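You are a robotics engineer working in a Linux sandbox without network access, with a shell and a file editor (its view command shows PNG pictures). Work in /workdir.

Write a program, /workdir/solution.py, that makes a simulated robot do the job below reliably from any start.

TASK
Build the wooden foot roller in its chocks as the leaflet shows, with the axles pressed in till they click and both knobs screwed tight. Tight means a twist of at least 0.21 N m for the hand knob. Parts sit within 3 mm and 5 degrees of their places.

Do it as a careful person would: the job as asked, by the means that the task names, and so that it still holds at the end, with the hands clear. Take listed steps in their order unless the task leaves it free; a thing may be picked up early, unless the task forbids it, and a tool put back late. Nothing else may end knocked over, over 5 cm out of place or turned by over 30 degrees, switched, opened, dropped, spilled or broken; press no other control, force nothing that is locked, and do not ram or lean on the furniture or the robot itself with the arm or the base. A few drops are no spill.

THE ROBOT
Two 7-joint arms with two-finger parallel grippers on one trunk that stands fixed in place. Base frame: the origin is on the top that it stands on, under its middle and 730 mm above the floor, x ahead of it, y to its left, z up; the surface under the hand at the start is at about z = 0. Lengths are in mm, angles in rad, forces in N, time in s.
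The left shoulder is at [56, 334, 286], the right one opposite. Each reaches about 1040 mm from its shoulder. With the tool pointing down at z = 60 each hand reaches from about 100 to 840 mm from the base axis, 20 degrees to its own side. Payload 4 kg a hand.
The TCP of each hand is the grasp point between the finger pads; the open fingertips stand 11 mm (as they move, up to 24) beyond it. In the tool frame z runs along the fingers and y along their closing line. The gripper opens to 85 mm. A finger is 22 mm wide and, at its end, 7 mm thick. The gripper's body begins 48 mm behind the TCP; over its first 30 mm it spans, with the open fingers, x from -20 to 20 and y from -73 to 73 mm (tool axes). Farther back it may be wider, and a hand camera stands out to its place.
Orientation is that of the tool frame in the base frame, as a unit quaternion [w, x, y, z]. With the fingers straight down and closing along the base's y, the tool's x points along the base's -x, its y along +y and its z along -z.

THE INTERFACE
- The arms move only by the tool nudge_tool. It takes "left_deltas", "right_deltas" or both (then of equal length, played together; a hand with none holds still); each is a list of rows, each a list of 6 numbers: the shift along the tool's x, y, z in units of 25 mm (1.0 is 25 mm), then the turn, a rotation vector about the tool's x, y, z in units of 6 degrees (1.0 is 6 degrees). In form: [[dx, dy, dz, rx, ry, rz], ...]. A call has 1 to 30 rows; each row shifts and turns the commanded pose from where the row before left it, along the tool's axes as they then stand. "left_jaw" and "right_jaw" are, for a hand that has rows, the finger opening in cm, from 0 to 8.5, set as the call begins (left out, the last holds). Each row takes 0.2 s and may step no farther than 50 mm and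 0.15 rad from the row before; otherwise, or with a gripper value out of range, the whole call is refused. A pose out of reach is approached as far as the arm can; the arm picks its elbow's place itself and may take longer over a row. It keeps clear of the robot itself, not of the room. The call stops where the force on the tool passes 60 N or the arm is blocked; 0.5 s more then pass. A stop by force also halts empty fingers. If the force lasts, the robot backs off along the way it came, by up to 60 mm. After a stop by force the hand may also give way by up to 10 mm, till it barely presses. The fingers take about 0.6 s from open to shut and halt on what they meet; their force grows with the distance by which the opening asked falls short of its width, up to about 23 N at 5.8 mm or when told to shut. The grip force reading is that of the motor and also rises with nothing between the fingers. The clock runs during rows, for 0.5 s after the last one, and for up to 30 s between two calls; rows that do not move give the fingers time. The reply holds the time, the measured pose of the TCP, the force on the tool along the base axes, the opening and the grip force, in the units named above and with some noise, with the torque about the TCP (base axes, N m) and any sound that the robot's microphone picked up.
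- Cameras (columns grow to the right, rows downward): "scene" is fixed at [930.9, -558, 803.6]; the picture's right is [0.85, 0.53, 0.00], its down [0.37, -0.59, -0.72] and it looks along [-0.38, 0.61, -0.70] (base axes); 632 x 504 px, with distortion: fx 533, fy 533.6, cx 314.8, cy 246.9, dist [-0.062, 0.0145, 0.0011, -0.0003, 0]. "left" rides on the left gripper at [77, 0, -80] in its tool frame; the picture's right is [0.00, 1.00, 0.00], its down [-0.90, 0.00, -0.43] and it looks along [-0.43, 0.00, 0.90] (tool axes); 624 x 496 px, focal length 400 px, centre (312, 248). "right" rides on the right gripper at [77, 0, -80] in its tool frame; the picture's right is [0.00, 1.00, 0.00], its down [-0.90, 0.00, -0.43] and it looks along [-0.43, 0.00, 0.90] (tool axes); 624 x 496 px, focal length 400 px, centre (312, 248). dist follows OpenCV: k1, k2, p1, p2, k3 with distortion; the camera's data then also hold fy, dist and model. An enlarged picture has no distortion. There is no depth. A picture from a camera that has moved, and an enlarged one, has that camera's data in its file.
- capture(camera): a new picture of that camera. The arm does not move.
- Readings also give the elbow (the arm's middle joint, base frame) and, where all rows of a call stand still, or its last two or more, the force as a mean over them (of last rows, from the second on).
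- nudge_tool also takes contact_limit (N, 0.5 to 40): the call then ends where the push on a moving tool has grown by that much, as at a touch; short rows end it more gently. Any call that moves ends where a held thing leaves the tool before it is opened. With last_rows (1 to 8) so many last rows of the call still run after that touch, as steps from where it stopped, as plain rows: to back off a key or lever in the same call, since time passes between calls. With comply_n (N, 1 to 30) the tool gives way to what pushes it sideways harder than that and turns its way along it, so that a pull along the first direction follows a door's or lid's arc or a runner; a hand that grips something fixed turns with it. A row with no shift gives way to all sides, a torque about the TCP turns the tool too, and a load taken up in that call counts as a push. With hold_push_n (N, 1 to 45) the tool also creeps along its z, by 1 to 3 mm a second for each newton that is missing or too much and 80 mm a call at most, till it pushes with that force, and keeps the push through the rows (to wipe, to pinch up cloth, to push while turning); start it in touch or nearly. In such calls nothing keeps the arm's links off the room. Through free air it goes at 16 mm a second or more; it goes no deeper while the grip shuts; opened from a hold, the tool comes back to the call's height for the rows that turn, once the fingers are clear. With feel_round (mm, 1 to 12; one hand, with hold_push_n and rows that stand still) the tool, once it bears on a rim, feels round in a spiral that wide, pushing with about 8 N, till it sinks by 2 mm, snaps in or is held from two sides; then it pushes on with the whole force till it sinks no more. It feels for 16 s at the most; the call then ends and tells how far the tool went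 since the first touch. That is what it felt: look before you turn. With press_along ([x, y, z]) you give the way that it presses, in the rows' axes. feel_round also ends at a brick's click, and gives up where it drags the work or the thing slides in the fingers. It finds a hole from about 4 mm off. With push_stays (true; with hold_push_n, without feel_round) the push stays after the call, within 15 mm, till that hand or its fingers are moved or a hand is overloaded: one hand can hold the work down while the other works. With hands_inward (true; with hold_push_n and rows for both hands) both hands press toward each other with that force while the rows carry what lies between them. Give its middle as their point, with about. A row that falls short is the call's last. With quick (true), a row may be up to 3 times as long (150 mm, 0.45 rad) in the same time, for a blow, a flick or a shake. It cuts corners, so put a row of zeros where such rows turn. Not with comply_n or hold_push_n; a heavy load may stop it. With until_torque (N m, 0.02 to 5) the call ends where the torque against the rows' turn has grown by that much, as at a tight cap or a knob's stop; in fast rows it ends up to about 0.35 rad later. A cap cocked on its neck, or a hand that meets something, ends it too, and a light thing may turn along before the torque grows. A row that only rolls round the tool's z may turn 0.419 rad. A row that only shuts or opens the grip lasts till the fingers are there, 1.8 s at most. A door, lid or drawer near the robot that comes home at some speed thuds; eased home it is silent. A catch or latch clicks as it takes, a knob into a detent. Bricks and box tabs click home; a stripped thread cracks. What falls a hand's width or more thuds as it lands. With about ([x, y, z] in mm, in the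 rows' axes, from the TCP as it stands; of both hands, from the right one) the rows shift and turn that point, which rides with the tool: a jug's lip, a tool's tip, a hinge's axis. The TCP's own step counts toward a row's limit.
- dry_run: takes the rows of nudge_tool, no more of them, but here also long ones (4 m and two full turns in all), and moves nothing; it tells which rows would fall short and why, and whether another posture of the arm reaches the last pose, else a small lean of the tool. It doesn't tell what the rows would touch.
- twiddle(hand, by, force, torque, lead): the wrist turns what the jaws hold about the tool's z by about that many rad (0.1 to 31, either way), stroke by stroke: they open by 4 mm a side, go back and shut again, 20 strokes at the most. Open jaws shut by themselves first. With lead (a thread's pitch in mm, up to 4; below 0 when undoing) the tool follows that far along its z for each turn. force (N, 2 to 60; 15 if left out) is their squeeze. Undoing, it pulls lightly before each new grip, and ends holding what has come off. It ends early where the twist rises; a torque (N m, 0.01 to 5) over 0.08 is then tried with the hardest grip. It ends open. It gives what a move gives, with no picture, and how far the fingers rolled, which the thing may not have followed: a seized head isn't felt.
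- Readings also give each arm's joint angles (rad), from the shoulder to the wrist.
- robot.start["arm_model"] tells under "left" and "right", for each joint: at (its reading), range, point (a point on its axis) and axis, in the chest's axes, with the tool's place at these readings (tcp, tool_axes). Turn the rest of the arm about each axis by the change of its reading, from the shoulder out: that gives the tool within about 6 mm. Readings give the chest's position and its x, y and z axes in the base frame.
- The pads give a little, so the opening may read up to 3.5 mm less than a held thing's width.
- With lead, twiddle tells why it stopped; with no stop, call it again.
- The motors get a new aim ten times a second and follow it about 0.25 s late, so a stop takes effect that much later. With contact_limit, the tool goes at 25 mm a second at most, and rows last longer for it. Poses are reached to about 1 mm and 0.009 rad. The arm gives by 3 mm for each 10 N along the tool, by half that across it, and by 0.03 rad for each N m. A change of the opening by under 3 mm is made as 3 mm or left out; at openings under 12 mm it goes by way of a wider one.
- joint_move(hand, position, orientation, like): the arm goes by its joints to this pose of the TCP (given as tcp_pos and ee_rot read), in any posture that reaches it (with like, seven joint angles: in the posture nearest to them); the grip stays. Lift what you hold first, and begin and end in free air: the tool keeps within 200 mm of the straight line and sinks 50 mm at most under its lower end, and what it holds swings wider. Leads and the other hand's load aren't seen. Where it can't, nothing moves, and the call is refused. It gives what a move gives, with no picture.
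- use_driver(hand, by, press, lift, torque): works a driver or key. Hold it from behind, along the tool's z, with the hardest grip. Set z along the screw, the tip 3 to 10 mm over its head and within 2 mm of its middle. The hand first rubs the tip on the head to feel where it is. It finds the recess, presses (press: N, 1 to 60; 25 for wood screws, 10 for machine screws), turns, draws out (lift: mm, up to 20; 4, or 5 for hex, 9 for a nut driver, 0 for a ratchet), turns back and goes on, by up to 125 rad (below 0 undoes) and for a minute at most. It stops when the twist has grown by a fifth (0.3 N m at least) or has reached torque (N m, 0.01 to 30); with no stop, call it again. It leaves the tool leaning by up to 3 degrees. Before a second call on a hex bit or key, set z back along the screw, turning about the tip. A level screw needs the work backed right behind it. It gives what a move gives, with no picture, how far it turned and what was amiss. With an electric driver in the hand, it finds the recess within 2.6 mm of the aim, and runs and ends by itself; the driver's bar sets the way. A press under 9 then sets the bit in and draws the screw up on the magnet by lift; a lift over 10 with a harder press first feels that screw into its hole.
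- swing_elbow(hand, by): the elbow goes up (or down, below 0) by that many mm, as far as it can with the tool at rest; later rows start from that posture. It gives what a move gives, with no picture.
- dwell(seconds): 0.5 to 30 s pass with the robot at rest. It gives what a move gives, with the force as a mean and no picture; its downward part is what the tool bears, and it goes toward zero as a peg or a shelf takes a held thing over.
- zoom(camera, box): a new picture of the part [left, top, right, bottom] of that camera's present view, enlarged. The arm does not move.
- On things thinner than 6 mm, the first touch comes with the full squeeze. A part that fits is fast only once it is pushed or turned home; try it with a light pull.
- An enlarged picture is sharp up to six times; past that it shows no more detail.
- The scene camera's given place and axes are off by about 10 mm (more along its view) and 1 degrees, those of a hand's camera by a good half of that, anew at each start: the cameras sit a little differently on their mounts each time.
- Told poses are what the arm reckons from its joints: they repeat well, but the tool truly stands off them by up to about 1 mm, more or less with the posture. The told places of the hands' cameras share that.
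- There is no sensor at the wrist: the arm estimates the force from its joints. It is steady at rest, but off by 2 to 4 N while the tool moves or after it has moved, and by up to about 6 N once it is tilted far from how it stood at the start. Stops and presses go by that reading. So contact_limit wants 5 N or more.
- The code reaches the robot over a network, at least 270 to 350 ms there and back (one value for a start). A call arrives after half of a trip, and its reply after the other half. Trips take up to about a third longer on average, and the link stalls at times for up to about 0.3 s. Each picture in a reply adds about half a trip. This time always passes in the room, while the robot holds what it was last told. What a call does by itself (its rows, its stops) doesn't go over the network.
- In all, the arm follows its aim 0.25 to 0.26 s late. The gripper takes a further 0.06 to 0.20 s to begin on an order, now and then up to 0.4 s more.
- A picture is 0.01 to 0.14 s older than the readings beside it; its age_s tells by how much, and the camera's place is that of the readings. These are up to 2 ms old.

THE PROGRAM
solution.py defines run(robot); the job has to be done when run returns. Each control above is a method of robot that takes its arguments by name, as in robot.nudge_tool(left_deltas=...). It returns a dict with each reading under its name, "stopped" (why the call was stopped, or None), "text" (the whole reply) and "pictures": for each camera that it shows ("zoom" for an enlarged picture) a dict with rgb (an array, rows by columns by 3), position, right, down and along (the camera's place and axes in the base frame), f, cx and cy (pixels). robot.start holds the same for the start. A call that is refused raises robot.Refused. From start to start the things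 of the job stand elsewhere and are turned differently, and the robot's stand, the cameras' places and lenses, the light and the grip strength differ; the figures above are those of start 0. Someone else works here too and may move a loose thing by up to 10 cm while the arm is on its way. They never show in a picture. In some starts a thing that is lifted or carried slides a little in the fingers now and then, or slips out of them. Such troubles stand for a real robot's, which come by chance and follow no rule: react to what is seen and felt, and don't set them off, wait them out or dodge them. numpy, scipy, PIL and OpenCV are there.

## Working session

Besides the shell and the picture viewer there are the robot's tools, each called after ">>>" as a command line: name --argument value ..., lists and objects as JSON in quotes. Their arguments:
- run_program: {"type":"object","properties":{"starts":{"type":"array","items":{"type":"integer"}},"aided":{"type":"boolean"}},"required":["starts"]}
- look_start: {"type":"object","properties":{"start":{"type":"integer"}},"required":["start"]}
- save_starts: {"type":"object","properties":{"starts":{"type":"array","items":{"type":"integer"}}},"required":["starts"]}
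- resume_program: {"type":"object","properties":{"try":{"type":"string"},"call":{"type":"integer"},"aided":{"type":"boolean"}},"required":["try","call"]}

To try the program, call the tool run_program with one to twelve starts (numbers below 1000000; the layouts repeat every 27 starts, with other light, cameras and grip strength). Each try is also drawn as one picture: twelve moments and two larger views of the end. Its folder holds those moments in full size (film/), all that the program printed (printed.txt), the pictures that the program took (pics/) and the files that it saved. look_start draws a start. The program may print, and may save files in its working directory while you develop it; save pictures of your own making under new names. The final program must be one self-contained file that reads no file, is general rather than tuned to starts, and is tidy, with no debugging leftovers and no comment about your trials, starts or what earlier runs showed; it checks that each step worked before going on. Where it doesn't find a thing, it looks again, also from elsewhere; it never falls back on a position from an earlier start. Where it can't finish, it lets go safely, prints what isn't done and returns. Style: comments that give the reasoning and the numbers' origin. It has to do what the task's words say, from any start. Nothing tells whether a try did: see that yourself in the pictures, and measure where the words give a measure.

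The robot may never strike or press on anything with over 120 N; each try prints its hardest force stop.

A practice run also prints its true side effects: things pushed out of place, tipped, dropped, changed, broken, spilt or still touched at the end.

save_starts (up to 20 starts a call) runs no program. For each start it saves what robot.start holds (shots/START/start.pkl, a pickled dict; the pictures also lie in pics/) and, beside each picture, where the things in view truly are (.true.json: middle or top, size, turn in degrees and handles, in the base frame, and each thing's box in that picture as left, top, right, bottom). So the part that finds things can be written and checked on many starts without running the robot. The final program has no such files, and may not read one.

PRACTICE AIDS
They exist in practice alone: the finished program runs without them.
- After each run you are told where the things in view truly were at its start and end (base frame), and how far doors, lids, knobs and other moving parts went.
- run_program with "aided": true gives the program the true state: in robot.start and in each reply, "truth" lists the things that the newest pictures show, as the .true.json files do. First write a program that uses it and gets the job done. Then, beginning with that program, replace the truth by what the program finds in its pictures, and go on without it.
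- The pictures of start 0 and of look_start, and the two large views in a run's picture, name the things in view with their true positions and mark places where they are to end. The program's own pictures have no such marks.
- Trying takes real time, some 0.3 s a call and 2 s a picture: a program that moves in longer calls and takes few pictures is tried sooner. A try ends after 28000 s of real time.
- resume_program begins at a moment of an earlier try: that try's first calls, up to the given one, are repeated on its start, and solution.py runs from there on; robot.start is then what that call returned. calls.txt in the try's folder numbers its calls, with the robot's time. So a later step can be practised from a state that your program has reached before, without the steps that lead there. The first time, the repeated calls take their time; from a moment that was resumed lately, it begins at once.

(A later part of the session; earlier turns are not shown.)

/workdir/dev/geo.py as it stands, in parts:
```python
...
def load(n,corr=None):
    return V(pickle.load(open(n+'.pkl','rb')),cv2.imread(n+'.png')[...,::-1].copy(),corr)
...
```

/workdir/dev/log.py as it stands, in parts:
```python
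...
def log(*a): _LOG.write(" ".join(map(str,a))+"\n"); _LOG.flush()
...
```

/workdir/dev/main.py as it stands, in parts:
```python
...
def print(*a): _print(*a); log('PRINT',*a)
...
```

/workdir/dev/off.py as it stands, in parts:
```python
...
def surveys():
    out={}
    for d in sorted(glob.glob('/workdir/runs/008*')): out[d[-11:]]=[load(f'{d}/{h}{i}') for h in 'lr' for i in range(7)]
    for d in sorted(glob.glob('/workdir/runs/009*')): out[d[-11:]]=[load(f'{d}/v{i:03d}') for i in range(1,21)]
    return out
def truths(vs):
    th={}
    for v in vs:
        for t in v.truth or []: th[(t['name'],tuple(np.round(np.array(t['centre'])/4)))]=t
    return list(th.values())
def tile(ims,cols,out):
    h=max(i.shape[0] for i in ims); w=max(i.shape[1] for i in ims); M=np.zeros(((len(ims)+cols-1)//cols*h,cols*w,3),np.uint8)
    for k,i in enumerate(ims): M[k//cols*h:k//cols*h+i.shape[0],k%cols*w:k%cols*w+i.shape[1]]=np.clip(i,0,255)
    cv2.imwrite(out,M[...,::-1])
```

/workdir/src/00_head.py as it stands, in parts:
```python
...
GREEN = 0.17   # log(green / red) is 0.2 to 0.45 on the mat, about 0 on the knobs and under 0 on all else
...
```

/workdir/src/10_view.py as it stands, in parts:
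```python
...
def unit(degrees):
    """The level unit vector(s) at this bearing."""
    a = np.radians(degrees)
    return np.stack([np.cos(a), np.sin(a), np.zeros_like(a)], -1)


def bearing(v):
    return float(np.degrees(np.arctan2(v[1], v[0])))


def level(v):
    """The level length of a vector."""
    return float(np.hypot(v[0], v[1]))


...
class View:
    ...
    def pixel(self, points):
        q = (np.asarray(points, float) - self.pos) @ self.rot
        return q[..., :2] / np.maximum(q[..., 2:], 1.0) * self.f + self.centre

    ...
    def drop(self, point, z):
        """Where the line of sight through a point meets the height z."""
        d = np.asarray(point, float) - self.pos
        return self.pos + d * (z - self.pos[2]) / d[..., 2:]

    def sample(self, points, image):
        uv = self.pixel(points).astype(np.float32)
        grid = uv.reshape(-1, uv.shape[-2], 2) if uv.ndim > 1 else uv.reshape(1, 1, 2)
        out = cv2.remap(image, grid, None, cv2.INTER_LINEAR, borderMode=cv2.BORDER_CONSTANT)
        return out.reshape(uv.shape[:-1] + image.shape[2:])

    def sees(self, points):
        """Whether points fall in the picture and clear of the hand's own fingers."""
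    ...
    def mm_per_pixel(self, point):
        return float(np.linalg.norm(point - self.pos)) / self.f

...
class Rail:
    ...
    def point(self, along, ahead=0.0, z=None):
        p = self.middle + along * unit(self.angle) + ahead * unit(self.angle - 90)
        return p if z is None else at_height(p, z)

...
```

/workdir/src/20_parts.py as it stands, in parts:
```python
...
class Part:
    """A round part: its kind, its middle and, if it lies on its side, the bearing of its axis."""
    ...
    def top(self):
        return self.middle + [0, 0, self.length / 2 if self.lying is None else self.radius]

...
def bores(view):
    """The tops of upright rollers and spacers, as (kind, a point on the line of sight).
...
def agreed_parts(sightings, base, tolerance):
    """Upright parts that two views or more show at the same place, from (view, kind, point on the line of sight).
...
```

View /workdir/tmp/a.png

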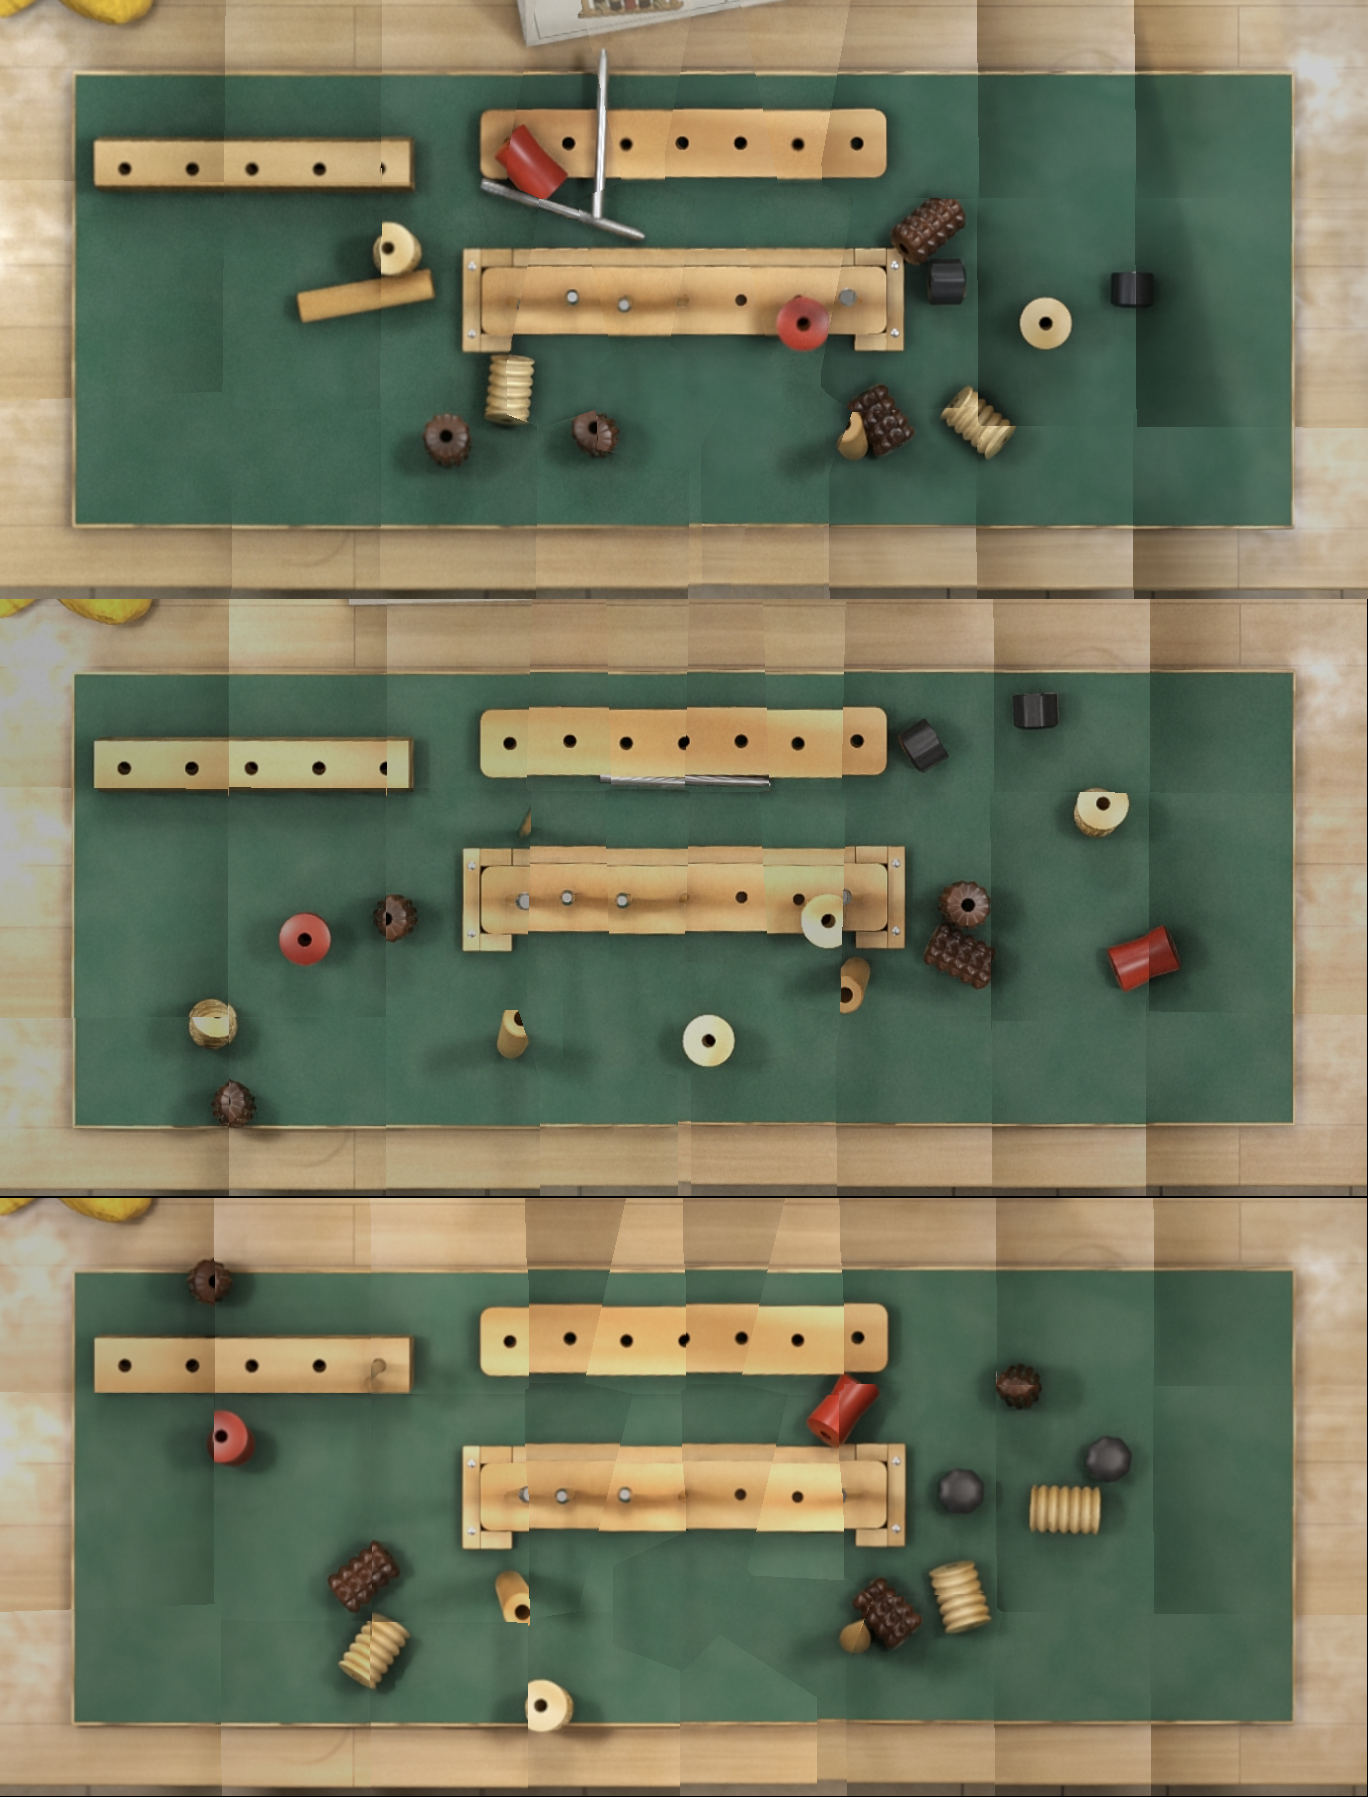

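```bash
cd /workdir && cat tmp/t.py | head -20; python3 - <<'E'
import json,numpy as np
for n in range(27):
    th={}
    for c in ['scene','left','right']:
        for t in json.load(open(f'shots/{n}/pics/000_{c}.true.json'))['things']: th[(t['name'],tuple(t['centre']))]=t
    T=list(th.values()); sp=[t['centre'] for t in T if t['name']=='spacer']; bx,by=sp[0][0]-100,np.mean(sp,0)[1]
    odd=[(t['name'][:5],round(t['centre'][1]-by),round(t['centre'][0]-bx),round(t['centre'][2]),round(t['yaw'])) for t in T if 'roller' in t['name'] and (t['tilt']>20 or t['centre'][2]<30)]
    tr=[t for t in T if 'holes' in t['name']][0]
    if odd or abs(tr['centre'][0]-bx+110)>2: print(n,round(bx),round(by),odd,'top',round(tr['centre'][1]-by),round(tr['centre'][0]-bx),round(tr['yaw']))
E
grep -n -B9 -A2 "left the tool" runs/014_start36/log.txt | cut -c1-210; grep -n -B7 -A1 "left the tool" runs/009*/log.txt | cut -c1-200
```

```text
import json,glob
for s in range(0,40):
    th={}
    for c in ['scene','left','right']:
        for t in json.load(open(f'shots/{s}/pics/000_{c}.true.json'))['things']:
            th[(t['name'],tuple(t['centre']))]=t
    L=[]
    for (n,c),t in sorted(th.items()):
        if n=='axle': continue
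        L.append(f"{n[:3]}({c[0]:.0f},{c[1]:.0f}"+(f",z{c[2]:.0f},T{t['tilt']},y{t['yaw']:.0f}" if (t['tilt'] or (c[2] not in(35,59,20))) else (f",y{t['yaw']:.0f}" if n[:3] in('sid',) else ''))+")")
    if s<29: print(s,' '.join(L))
0 533 25 [('ribbe', -18, 195, 15, 90), ('waist', -295, -193, 15, 90)] top 0 -110 90
3 533 -75 [('studd', -355, -200, 15, -91)] top -27 -115 81
5 483 -75 [('ribbe', -319, -190, 15, 83)] top 0 -110 90
6 533 -75 [('ribbe', -201, -198, 15, -96)] top 30 -88 -92
7 533 -75 [('ribbe', -277, -201, 15, -96)] top 23 -118 86
9 533 25 [] top 34 -86 -89
10 533 -75 [] top -10 -82 93
11 533 25 [('studd', -265, -204, 15, -93)] top 0 -110 90
14 533 25 [] top 25 -125 85
19 533 -25 [('waist', -355, -199, 15, 84)] top 0 -110 90
20 533 25 [('waist', -60, 186, 15, -89)] top 69 -93 -88
22 533 -75 [('studd', -263, -197, 23, 73)] top 0 -110 90
24 533 -75 [('studd', -340, 183, 15, 91), ('studd', -252, -179, 23, 28)] top 0 -110 90
25 533 -75 [] top 56 -93 76
140-   PIC v031 sight off [ 0.13 -0.01  0.33]
141-## sight axle[437.3, -276.4, 76.0]
142-251.0 r descend<take<g   -> [437.3, -275.9, 201.8] y179.7 F[-0.4, 0.7, -1.0] gap 23.7 
143-256.4 r touches<descend<take  {'contact_limit': 7.0} -> [436.1, -275.8, 90.7] y179.8 F[-0.1, 0.0, 0.8] gap 23.7 
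144-258.4 r set_jaw<close_on<take  {'right_jaw': 0.0} -> [436.3, -276.0, 91.0] y179.8 F[-0.9, 1.5, 1.1] gap 8.0 
145-260.1 r rise<take<g   -> [436.3, -276.2, 116.4] y179.8 F[-0.3, 0.2, -2.3] gap 8.0 
146-262.1 r rise<take<g   -> [436.9, -275.6, 252.0] y-179.7 F[-0.3, 1.0, -1.0] gap 8.0 
147-   PIC v032 take off [-0.3   0.24 -0.63]
148-## take Load(kind='axle', hang=np.float64(75.04092134647811), tilt=0, shift=np.float64(1.2695602667790855))
149:265.2 r travel<lower<press_axle   -> [496.9, -37.7, 251.2] y-123.8 F[-1.1, 0.9, -0.7] gap 0.0 ['heard: thud', 'stopped in row 8 (right hand): the held thing left the tool']
150-PRINT Setback: a part slipped out of the right hand.
151-267.0 r set_jaw<let_go  {'right_jaw': 1.0} -> [496.9, -37.5, 251.3] y-123.9 F[-1.0, 2.0, -0.5] gap 9.9 
runs/009_start28/log.txt-187-317.7 r   {'right_jaw': 4.8} -> [627.6, -134.2, 231.3] y-90.3 F[0.6, -1.1, -0.8] gap 47.6 
runs/009_start28/log.txt-188-320.1 r    -> [628.2, -135.4, 149.0] y-90.3 F[-0.1, -1.3, -0.4] gap 47.6 
runs/009_start28/log.txt-189-   PIC v045 run off [ 0.2  -0.17  0.29]
runs/009_start28/log.txt-190-321.9 r    -> [628.4, -135.9, 150.9] y-89.8 F[0.3, -2.1, -1.0] gap 47.6 
runs/009_start28/log.txt-191-323.1 r    -> [628.4, -135.3, 100.1] y-89.8 F[0.6, -1.4, 0.5] gap 47.6 
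runs/009_start28/log.txt-192-325.8 r touches<  {'contact_limit': 7.0} -> [627.5, -135.4, 60.6] y-89.8 F[0.2, -0.2, 0.1] gap 47.6 
runs/009_start28/log.txt-193-327.4 r set_jaw<  {'right_jaw': 0.0} -> [627.3, -135.0, 60.9] y-89.8 F[0.2, -0.5, -0.4] gap 31.6 
runs/009_start28/log.txt:194:329.4 r rise<   -> [627.5, -135.1, 230.3] y-89.8 F[0.1, -0.8, 0.1] gap 0.0 ['heard: thud', 'stopped in row 5 (right hand): the held thing left the tool
runs/009_start28/log.txt-195-331.2 r    -> [532.6, -35.5, 230.2] y-89.9 F[1.3, -0.6, -0.2] gap 0.0 
```

```bash
cd /workdir
cat tmp/ortho.py; for r in 28 29 39; do grep -E "STATE|PRINT" runs/015_start$r/log.txt | cut -c1-75 | head -5; done; python3 - <<'E'
import json,collections
c=collections.Counter()
for n in range(27):
    s=set()
    for cam in ['scene','left','right']:
        for t in json.load(open(f'/workdir/shots/{n}/pics/000_{cam}.true.json'))['things']: s.add(t['name'])
    c.update(s)
print(c)
E
```

```text
import sys; sys.path.insert(0,'dev')
from off import *
ims=[]
for d in sys.argv[1:]:
    fs=sorted(glob.glob(d+'/v*.pkl'))[-30:]; vs=[load(f[:-4]) for f in fs]; b=vs[0].rail
    g=mat_grid(b,20,0.7,50); best=np.full(g.shape[:2],1e9); im=np.zeros(g.shape)
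    for v in vs:
        dist=np.where(v.sees(g),np.hypot(*(g-v.pos)[...,:2].transpose(2,0,1)),1e9); m=dist<best; im[m]=v.sample(g,v.rgb)[m]*105/v.light; best=np.minimum(best,dist)
    ims.append(im)
tile(ims,1,'tmp/a.png')
STATE axle from [ 501. -132.  251.] off [-57. -31.] [('ribbed', [605, -395,
STATE axle from [ 461. -223.  252.] off [-148.  -71.] [('ribbed', [605, -39
STATE knob from [496. 278. 204.] off [354. -36.] [('ribbed', [605, -395, 35
STATE knob from [513.  87. 204.] off [164. -20.] [('ribbed', [605, -395, 35
STATE ribbed from [551. 189. 232.] off [265.  18.] [('ribbed', [605, -395, 
STATE axle from [ 476. -111.  251.] off [-136.  -57.] [('ribbed', [631, 44,
STATE axle from [485. -60. 251.] off [-86. -48.] [('ribbed', [631, 44, 35],
STATE knob from [456. 263. 205.] off [238. -77.] [('ribbed', [631, 44, 35],
STATE knob from [522. 175. 205.] off [150. -11.] [('ribbed', [631, 44, 35],
STATE ribbed from [468. 336. 226.] off [311. -65.] [('ribbed', [631, 44, 35
STATE axle from [ 448. -299.  252.] off [-224.  -84.] [('ribbed', [680, -16
PRINT the hand met something on its way down to a part
STATE knob from [528. 118. 203.] off [193.  -4.] [('ribbed', [680, -169, 35
STATE knob from [506. 223. 204.] off [298. -26.] [('ribbed', [680, -169, 35
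STATE studded from [506. 147. 226.] off [222. -26.] [('ribbed', [680, -169,
Counter({'waisted roller': 27, 'axle': 27, 'side rail with holes': 27, 'studded roller': 27, 'ribbed roller': 27, 'spacer': 27})
```

View /workdir/shots/24/pics/000_scene.png

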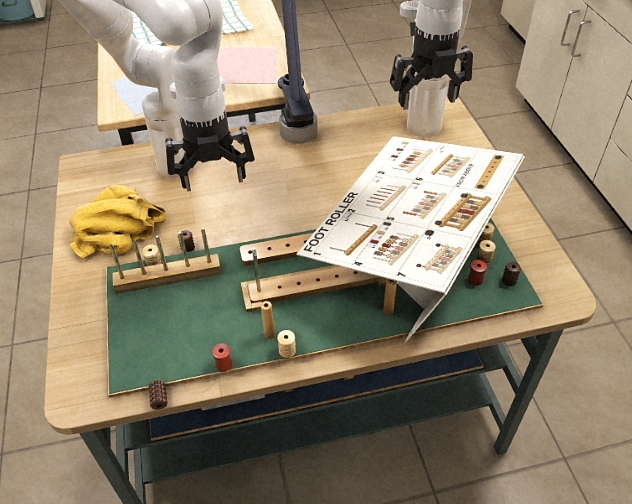

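```bash
cd /workdir && cat > tmp/crop.py <<'E'
import sys; sys.path.insert(0,'dev')
from off import *
def crops(d,along,ahead,z,half,n,size=150):
    fs=sorted(glob.glob(d+'/v*.pkl'))[-30:]; vs=[load(f[:-4]) for f in fs]; out=[]
    for v in vs:
        p=v.rail.point(along,ahead,z)
        if v.sees(p+half*.7*unit(np.arange(0,360,90))).all():
            u=v.pixel(p); h=half/v.mm_per_pixel(p); s=size/2/h
            out.append((level(p-v.pos),cv2.warpAffine(v.rgb*105/v.light,np.array([[s,0,size/2-s*u[0]],[0,s,size/2-s*u[1]]]),(size,size),flags=cv2.INTER_CUBIC)))
    out=[o[1] for o in sorted(out,key=lambda o:o[0])]; out=[out[i] for i in np.linspace(0,len(out)-1,n).astype(int)]; return out
if __name__=='__main__':
    f=lambda px,py:((px-683)*.7,(py-299)*.7)
    ims=[]
    for d,px,py,z,h in(('28',1132,289,28,26),('28',946,282,28,26),('29',1035,110,28,26),('29',922,145,28,26),('28',562,209,16,70),('29',685,181,16,70)):
        ims+=crops('runs/015_start'+d,*f(px,py),z,h,8)
    tile(ims,8,'tmp/a.png')
E
python3 tmp/crop.py
```

```text
(no output)
```

View /workdir/tmp/a.png

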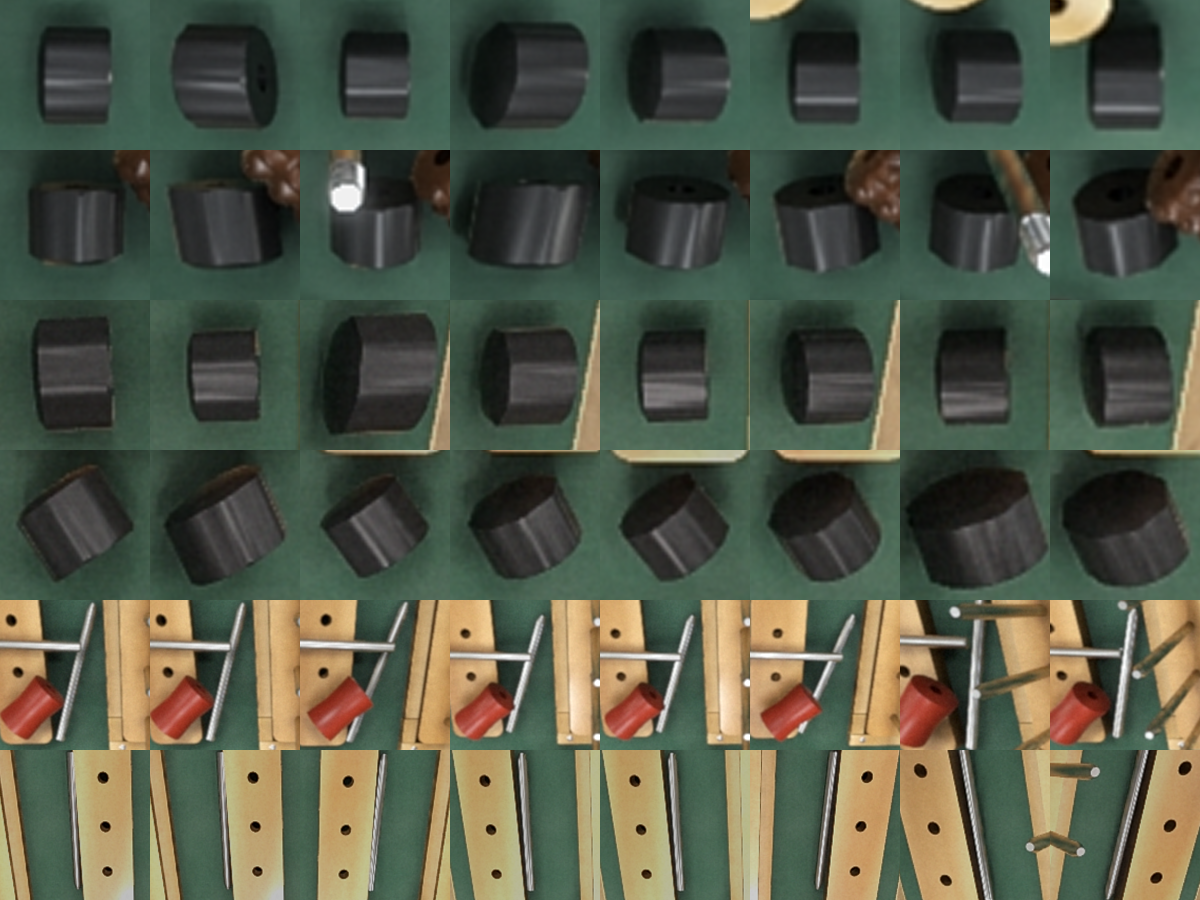

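```bash
cd /workdir && cat > tmp/c3.py <<'E'
import sys; sys.path.insert(0,'dev')
from off import *
def strip(v,a,b):
    w=(b-a)/np.linalg.norm(b-a); n=unit(bearing(w)+90); s,t=np.meshgrid(np.arange(-72,72,.125),np.arange(-9,9,.125))
    return v.sample((a+b)/2+s[...,None]*w+t[...,None]*n,v.rgb)*105/v.light
f=lambda px,py:((px-683)*.7,(py-299)*.7)
ims=[]
for d,p,q,z in(('015_start28',(483,184),(643,236),16),('015_start28',(604,52),(597,216),32),('015_start29',(600,179),(770,183),16)):
    fs=sorted(glob.glob('runs/'+d+'/v*.pkl'))[-30:]; vs=[load(x[:-4]) for x in fs]; b=vs[0].rail
    A,B=b.point(*f(*p),20),b.point(*f(*q),20); vs=sorted([v for v in vs if v.sees(np.array([A,B])).all()],key=lambda v:level(v.pos-(A+B)/2))
    for v in vs[:2]: ims.append(strip(v,v.drop(A,z),v.drop(B,z)))
tile(ims,1,'tmp/a.png')
E
python3 tmp/c3.py
```

```text
(no output)
```

View /workdir/tmp/a.png

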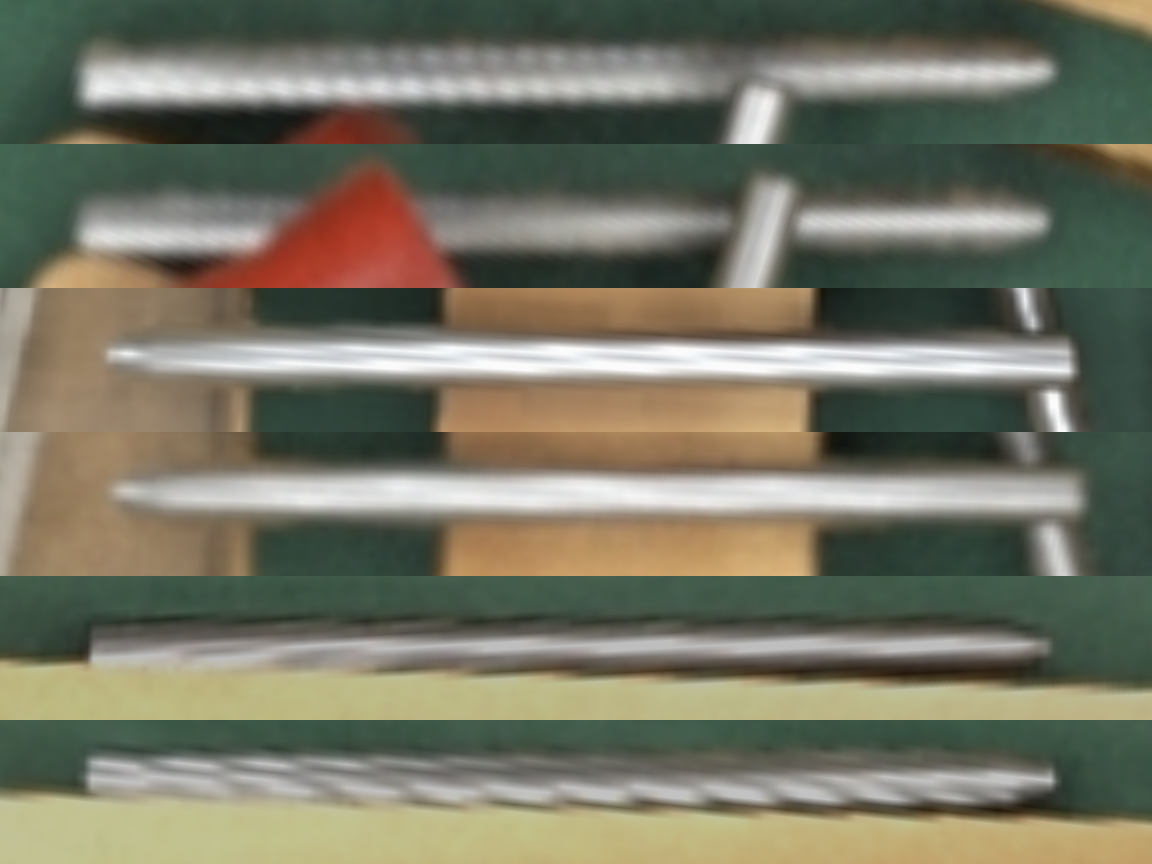

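```bash
cd /workdir
cat > tmp/c4.py <<'E'
import sys; sys.path.insert(0,'dev')
from off import *
f=lambda px,py:((px-683)*.7,(py-299)*.7)
np.set_printoptions(precision=2,suppress=True,linewidth=200)
for d,p,q,z in(('015_start28',(604,52),(597,216),32),('015_start29',(600,179),(770,183),16)):
    fs=sorted(glob.glob('runs/'+d+'/v*.pkl'))[-30:]; vs=[load(x[:-4]) for x in fs]; b=vs[0].rail
    A,B=b.point(*f(*p),20),b.point(*f(*q),20); vs=sorted([v for v in vs if v.sees(np.array([A,B])).all()],key=lambda v:level(v.pos-(A+B)/2))
    for v in (vs[0],vs[1],vs[4]):
        a,c=vs[0].drop(A,z),vs[0].drop(B,z); n=unit(bearing(c-a)+90); P=a+np.linspace(.4,.6,20)[:,None,None]*(c-a)+np.arange(-8,9,1.5)[:,None]*n
        C=np.median(v.sample(P,v.rgb),0)+6; print(d,v.light); print(' g/r',np.log(C[:,1]/C[:,0])); print(' g/b',np.log(C[:,1]/C[:,2])); print(' b',C[:,2]/v.light)
S=surveys()
for k,vs in S.items():
    m=np.array([np.median(v.rgb[v.green>GREEN],0)+6 for v in vs if (v.green>GREEN).sum()>9000]); 
    print(k,'mat g/r,g/b',np.log(m[:,1]/m[:,0]).mean().round(2),np.log(m[:,1]/m[:,2])[[0,-1]],'rail g/b',[np.log((c[1]+6)/(c[2]+6)).round(2) for v in vs[:1]+vs[-1:] for p in [v.rail.point(20,12)] if v.sees(p[None])[0] for c in [v.sample(p[None],v.rgb)[0]]])
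sets=dict(S)
for d in('014_start27','014_start33','014_start36'):
    vs=[load(x[:-4]) for x in sorted(glob.glob('runs/'+d+'/v*.pkl'))[:42]]; sets[d]=[v for v in vs if v.d['tag']=='survey'][:30]
for d in('28','29','39'): sets['015_'+d]=[load(x[:-4]) for x in sorted(glob.glob('runs/015_start'+d+'/v*.pkl'))[-30:]]
for k,vs in sets.items():
    if k.startswith('008'): continue
    b=vs[0].rail; sg=[(v,*x) for v in vs for x in bores(v)]; ps=agreed_parts(sg,b,3.5); T=truths(vs[-30:]); o=[]
    for p in ps:
        n=sum(level(v.drop(q,p.top[2])-p.top)<3.5 for v,_,q in sg); c=sum(bool(v.sees(p.top+9*unit(np.arange(0,360,45))).all()) and level(v.pos-p.top)<.75*(v.pos-p.top)[2] for v in vs)
        ok=any(level(np.array(t['centre'])-p.middle)<5 and t['tilt']<10 for t in T); o.append(f"{n}/{c}{'' if ok else '!'}")
    print(k,*o)
E
python3 tmp/c4.py
```

```text
015_start28 106.66907501220703
 g/r [-0.25 -0.26 -0.26 -0.18 -0.01  0.01 -0.   -0.1  -0.21 -0.24 -0.24 -0.23]
 g/b [ 0.36  0.37  0.35  0.23  0.   -0.01  0.    0.13  0.27  0.3   0.31  0.33]
 b [0.88 0.78 0.75 0.74 1.77 2.18 2.43 1.15 0.96 0.95 1.   1.06]
015_start28 101.71460723876953
 g/r [-0.25 -0.26 -0.26 -0.22 -0.05 -0.    0.   -0.05 -0.2  -0.23 -0.23 -0.23]
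 g/b [0.38 0.35 0.34 0.25 0.05 0.   0.   0.06 0.26 0.36 0.39 0.39]
 b [0.9  0.86 0.79 0.79 1.45 2.22 2.29 1.54 0.96 0.97 0.97 1.01]
015_start28 98.304443359375
 g/r [-0.21 -0.22 -0.2  -0.14 -0.04  0.   -0.   -0.07 -0.22 -0.25 -0.25 -0.24]
 g/b [0.31 0.29 0.25 0.14 0.03 0.01 0.02 0.09 0.29 0.35 0.34 0.36]
 b [1.14 1.12 1.1  1.2  1.94 2.38 2.28 1.43 0.86 0.9  0.98 1.02]
015_start29 140.6229705810547
 g/r [ 0.29  0.28  0.23  0.11 -0.03 -0.   -0.05 -0.15 -0.05 -0.02 -0.03 -0.04]
 g/b [0.19 0.18 0.17 0.2  0.07 0.   0.03 0.24 0.25 0.31 0.31 0.32]
 b [0.76 0.75 0.74 0.51 0.88 1.85 1.15 0.59 1.34 1.34 1.31 1.3 ]
015_start29 137.53160095214844
 g/r [ 0.3   0.25  0.08 -0.   -0.02 -0.01 -0.04 -0.05 -0.03 -0.04 -0.05 -0.08]
 g/b [0.18 0.18 0.14 0.08 0.04 0.01 0.09 0.26 0.33 0.34 0.35 0.36]
 b [0.77 0.74 0.73 0.96 1.12 1.77 1.29 1.29 1.33 1.29 1.27 1.21]
015_start29 130.53158569335938
 g/r [ 0.3   0.27  0.07 -0.04 -0.02 -0.01  0.    0.01 -0.26 -0.27 -0.27 -0.29]
 g/b [0.18 0.23 0.21 0.11 0.07 0.03 0.   0.03 0.33 0.35 0.39 0.62]
 b [0.51 0.39 0.56 0.84 1.   1.45 1.93 0.8  0.17 0.22 0.26 0.27]
008_start27 mat g/r,g/b 0.39 [0.11 0.1 ] rail g/b [np.float32(0.33), np.float32(0.26)]
008_start30 mat g/r,g/b 0.34 [0.21 0.19] rail g/b [np.float32(0.4), np.float32(0.28)]
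008_start32 mat g/r,g/b 0.34 [0.15 0.19] rail g/b [np.float32(0.32), np.float32(0.34)]
008_start33 mat g/r,g/b 0.39 [0.19 0.15] rail g/b [np.float32(0.38), np.float32(0.29)]
008_start34 mat g/r,g/b 0.33 [0.2 0.2] rail g/b [np.float32(0.4), np.float32(0.35)]
008_start47 mat g/r,g/b 0.35 [0.21 0.17] rail g/b [np.float32(0.4), np.float32(0.32)]
009_start28 mat g/r,g/b 0.35 [0.16 0.2 ] rail g/b [np.float32(0.37)]
009_start29 mat g/r,g/b 0.31 [0.2 0.2] rail g/b [np.float32(0.37)]
009_start40 mat g/r,g/b 0.37 [0.11 0.09] rail g/b [np.float32(0.29)]
009_start28 14/9 11/4 11/4 9/3 9/2 8/4 7/3 7/3 7/2 5/2 4/2 3/1
009_start29 14/11 11/4 10/4 10/4 8/2 6/3 6/3 5/1 4/2 3/1 3/1 2/1
009_start40 11/4 11/4 11/6 11/9 11/5 7/2 6/2 6/3 5/1 4/2 3/1 2/2
014_start27 13/7 12/7 10/5 9/9 9/6 8/5 8/4 7/4 5/3 5/3 2/3!
014_start33 15/7 14/7 13/5 11/9 10/5 10/6 9/6 8/5 7/4 6/4 6/4
014_start36 10/6 10/4 8/4 8/4 8/6 6/4 6/4 6/6 6/4 6/4 4/2 4/3 3/6! 2/4!
015_28 11/8 8/5 8/6 7/4 6/5
015_29 10/5 10/8 10/4 8/4 8/7 7/6 7/6 7/5 6/4
015_39 11/5 10/7! 9/4 6/4 5/5 4/3
```

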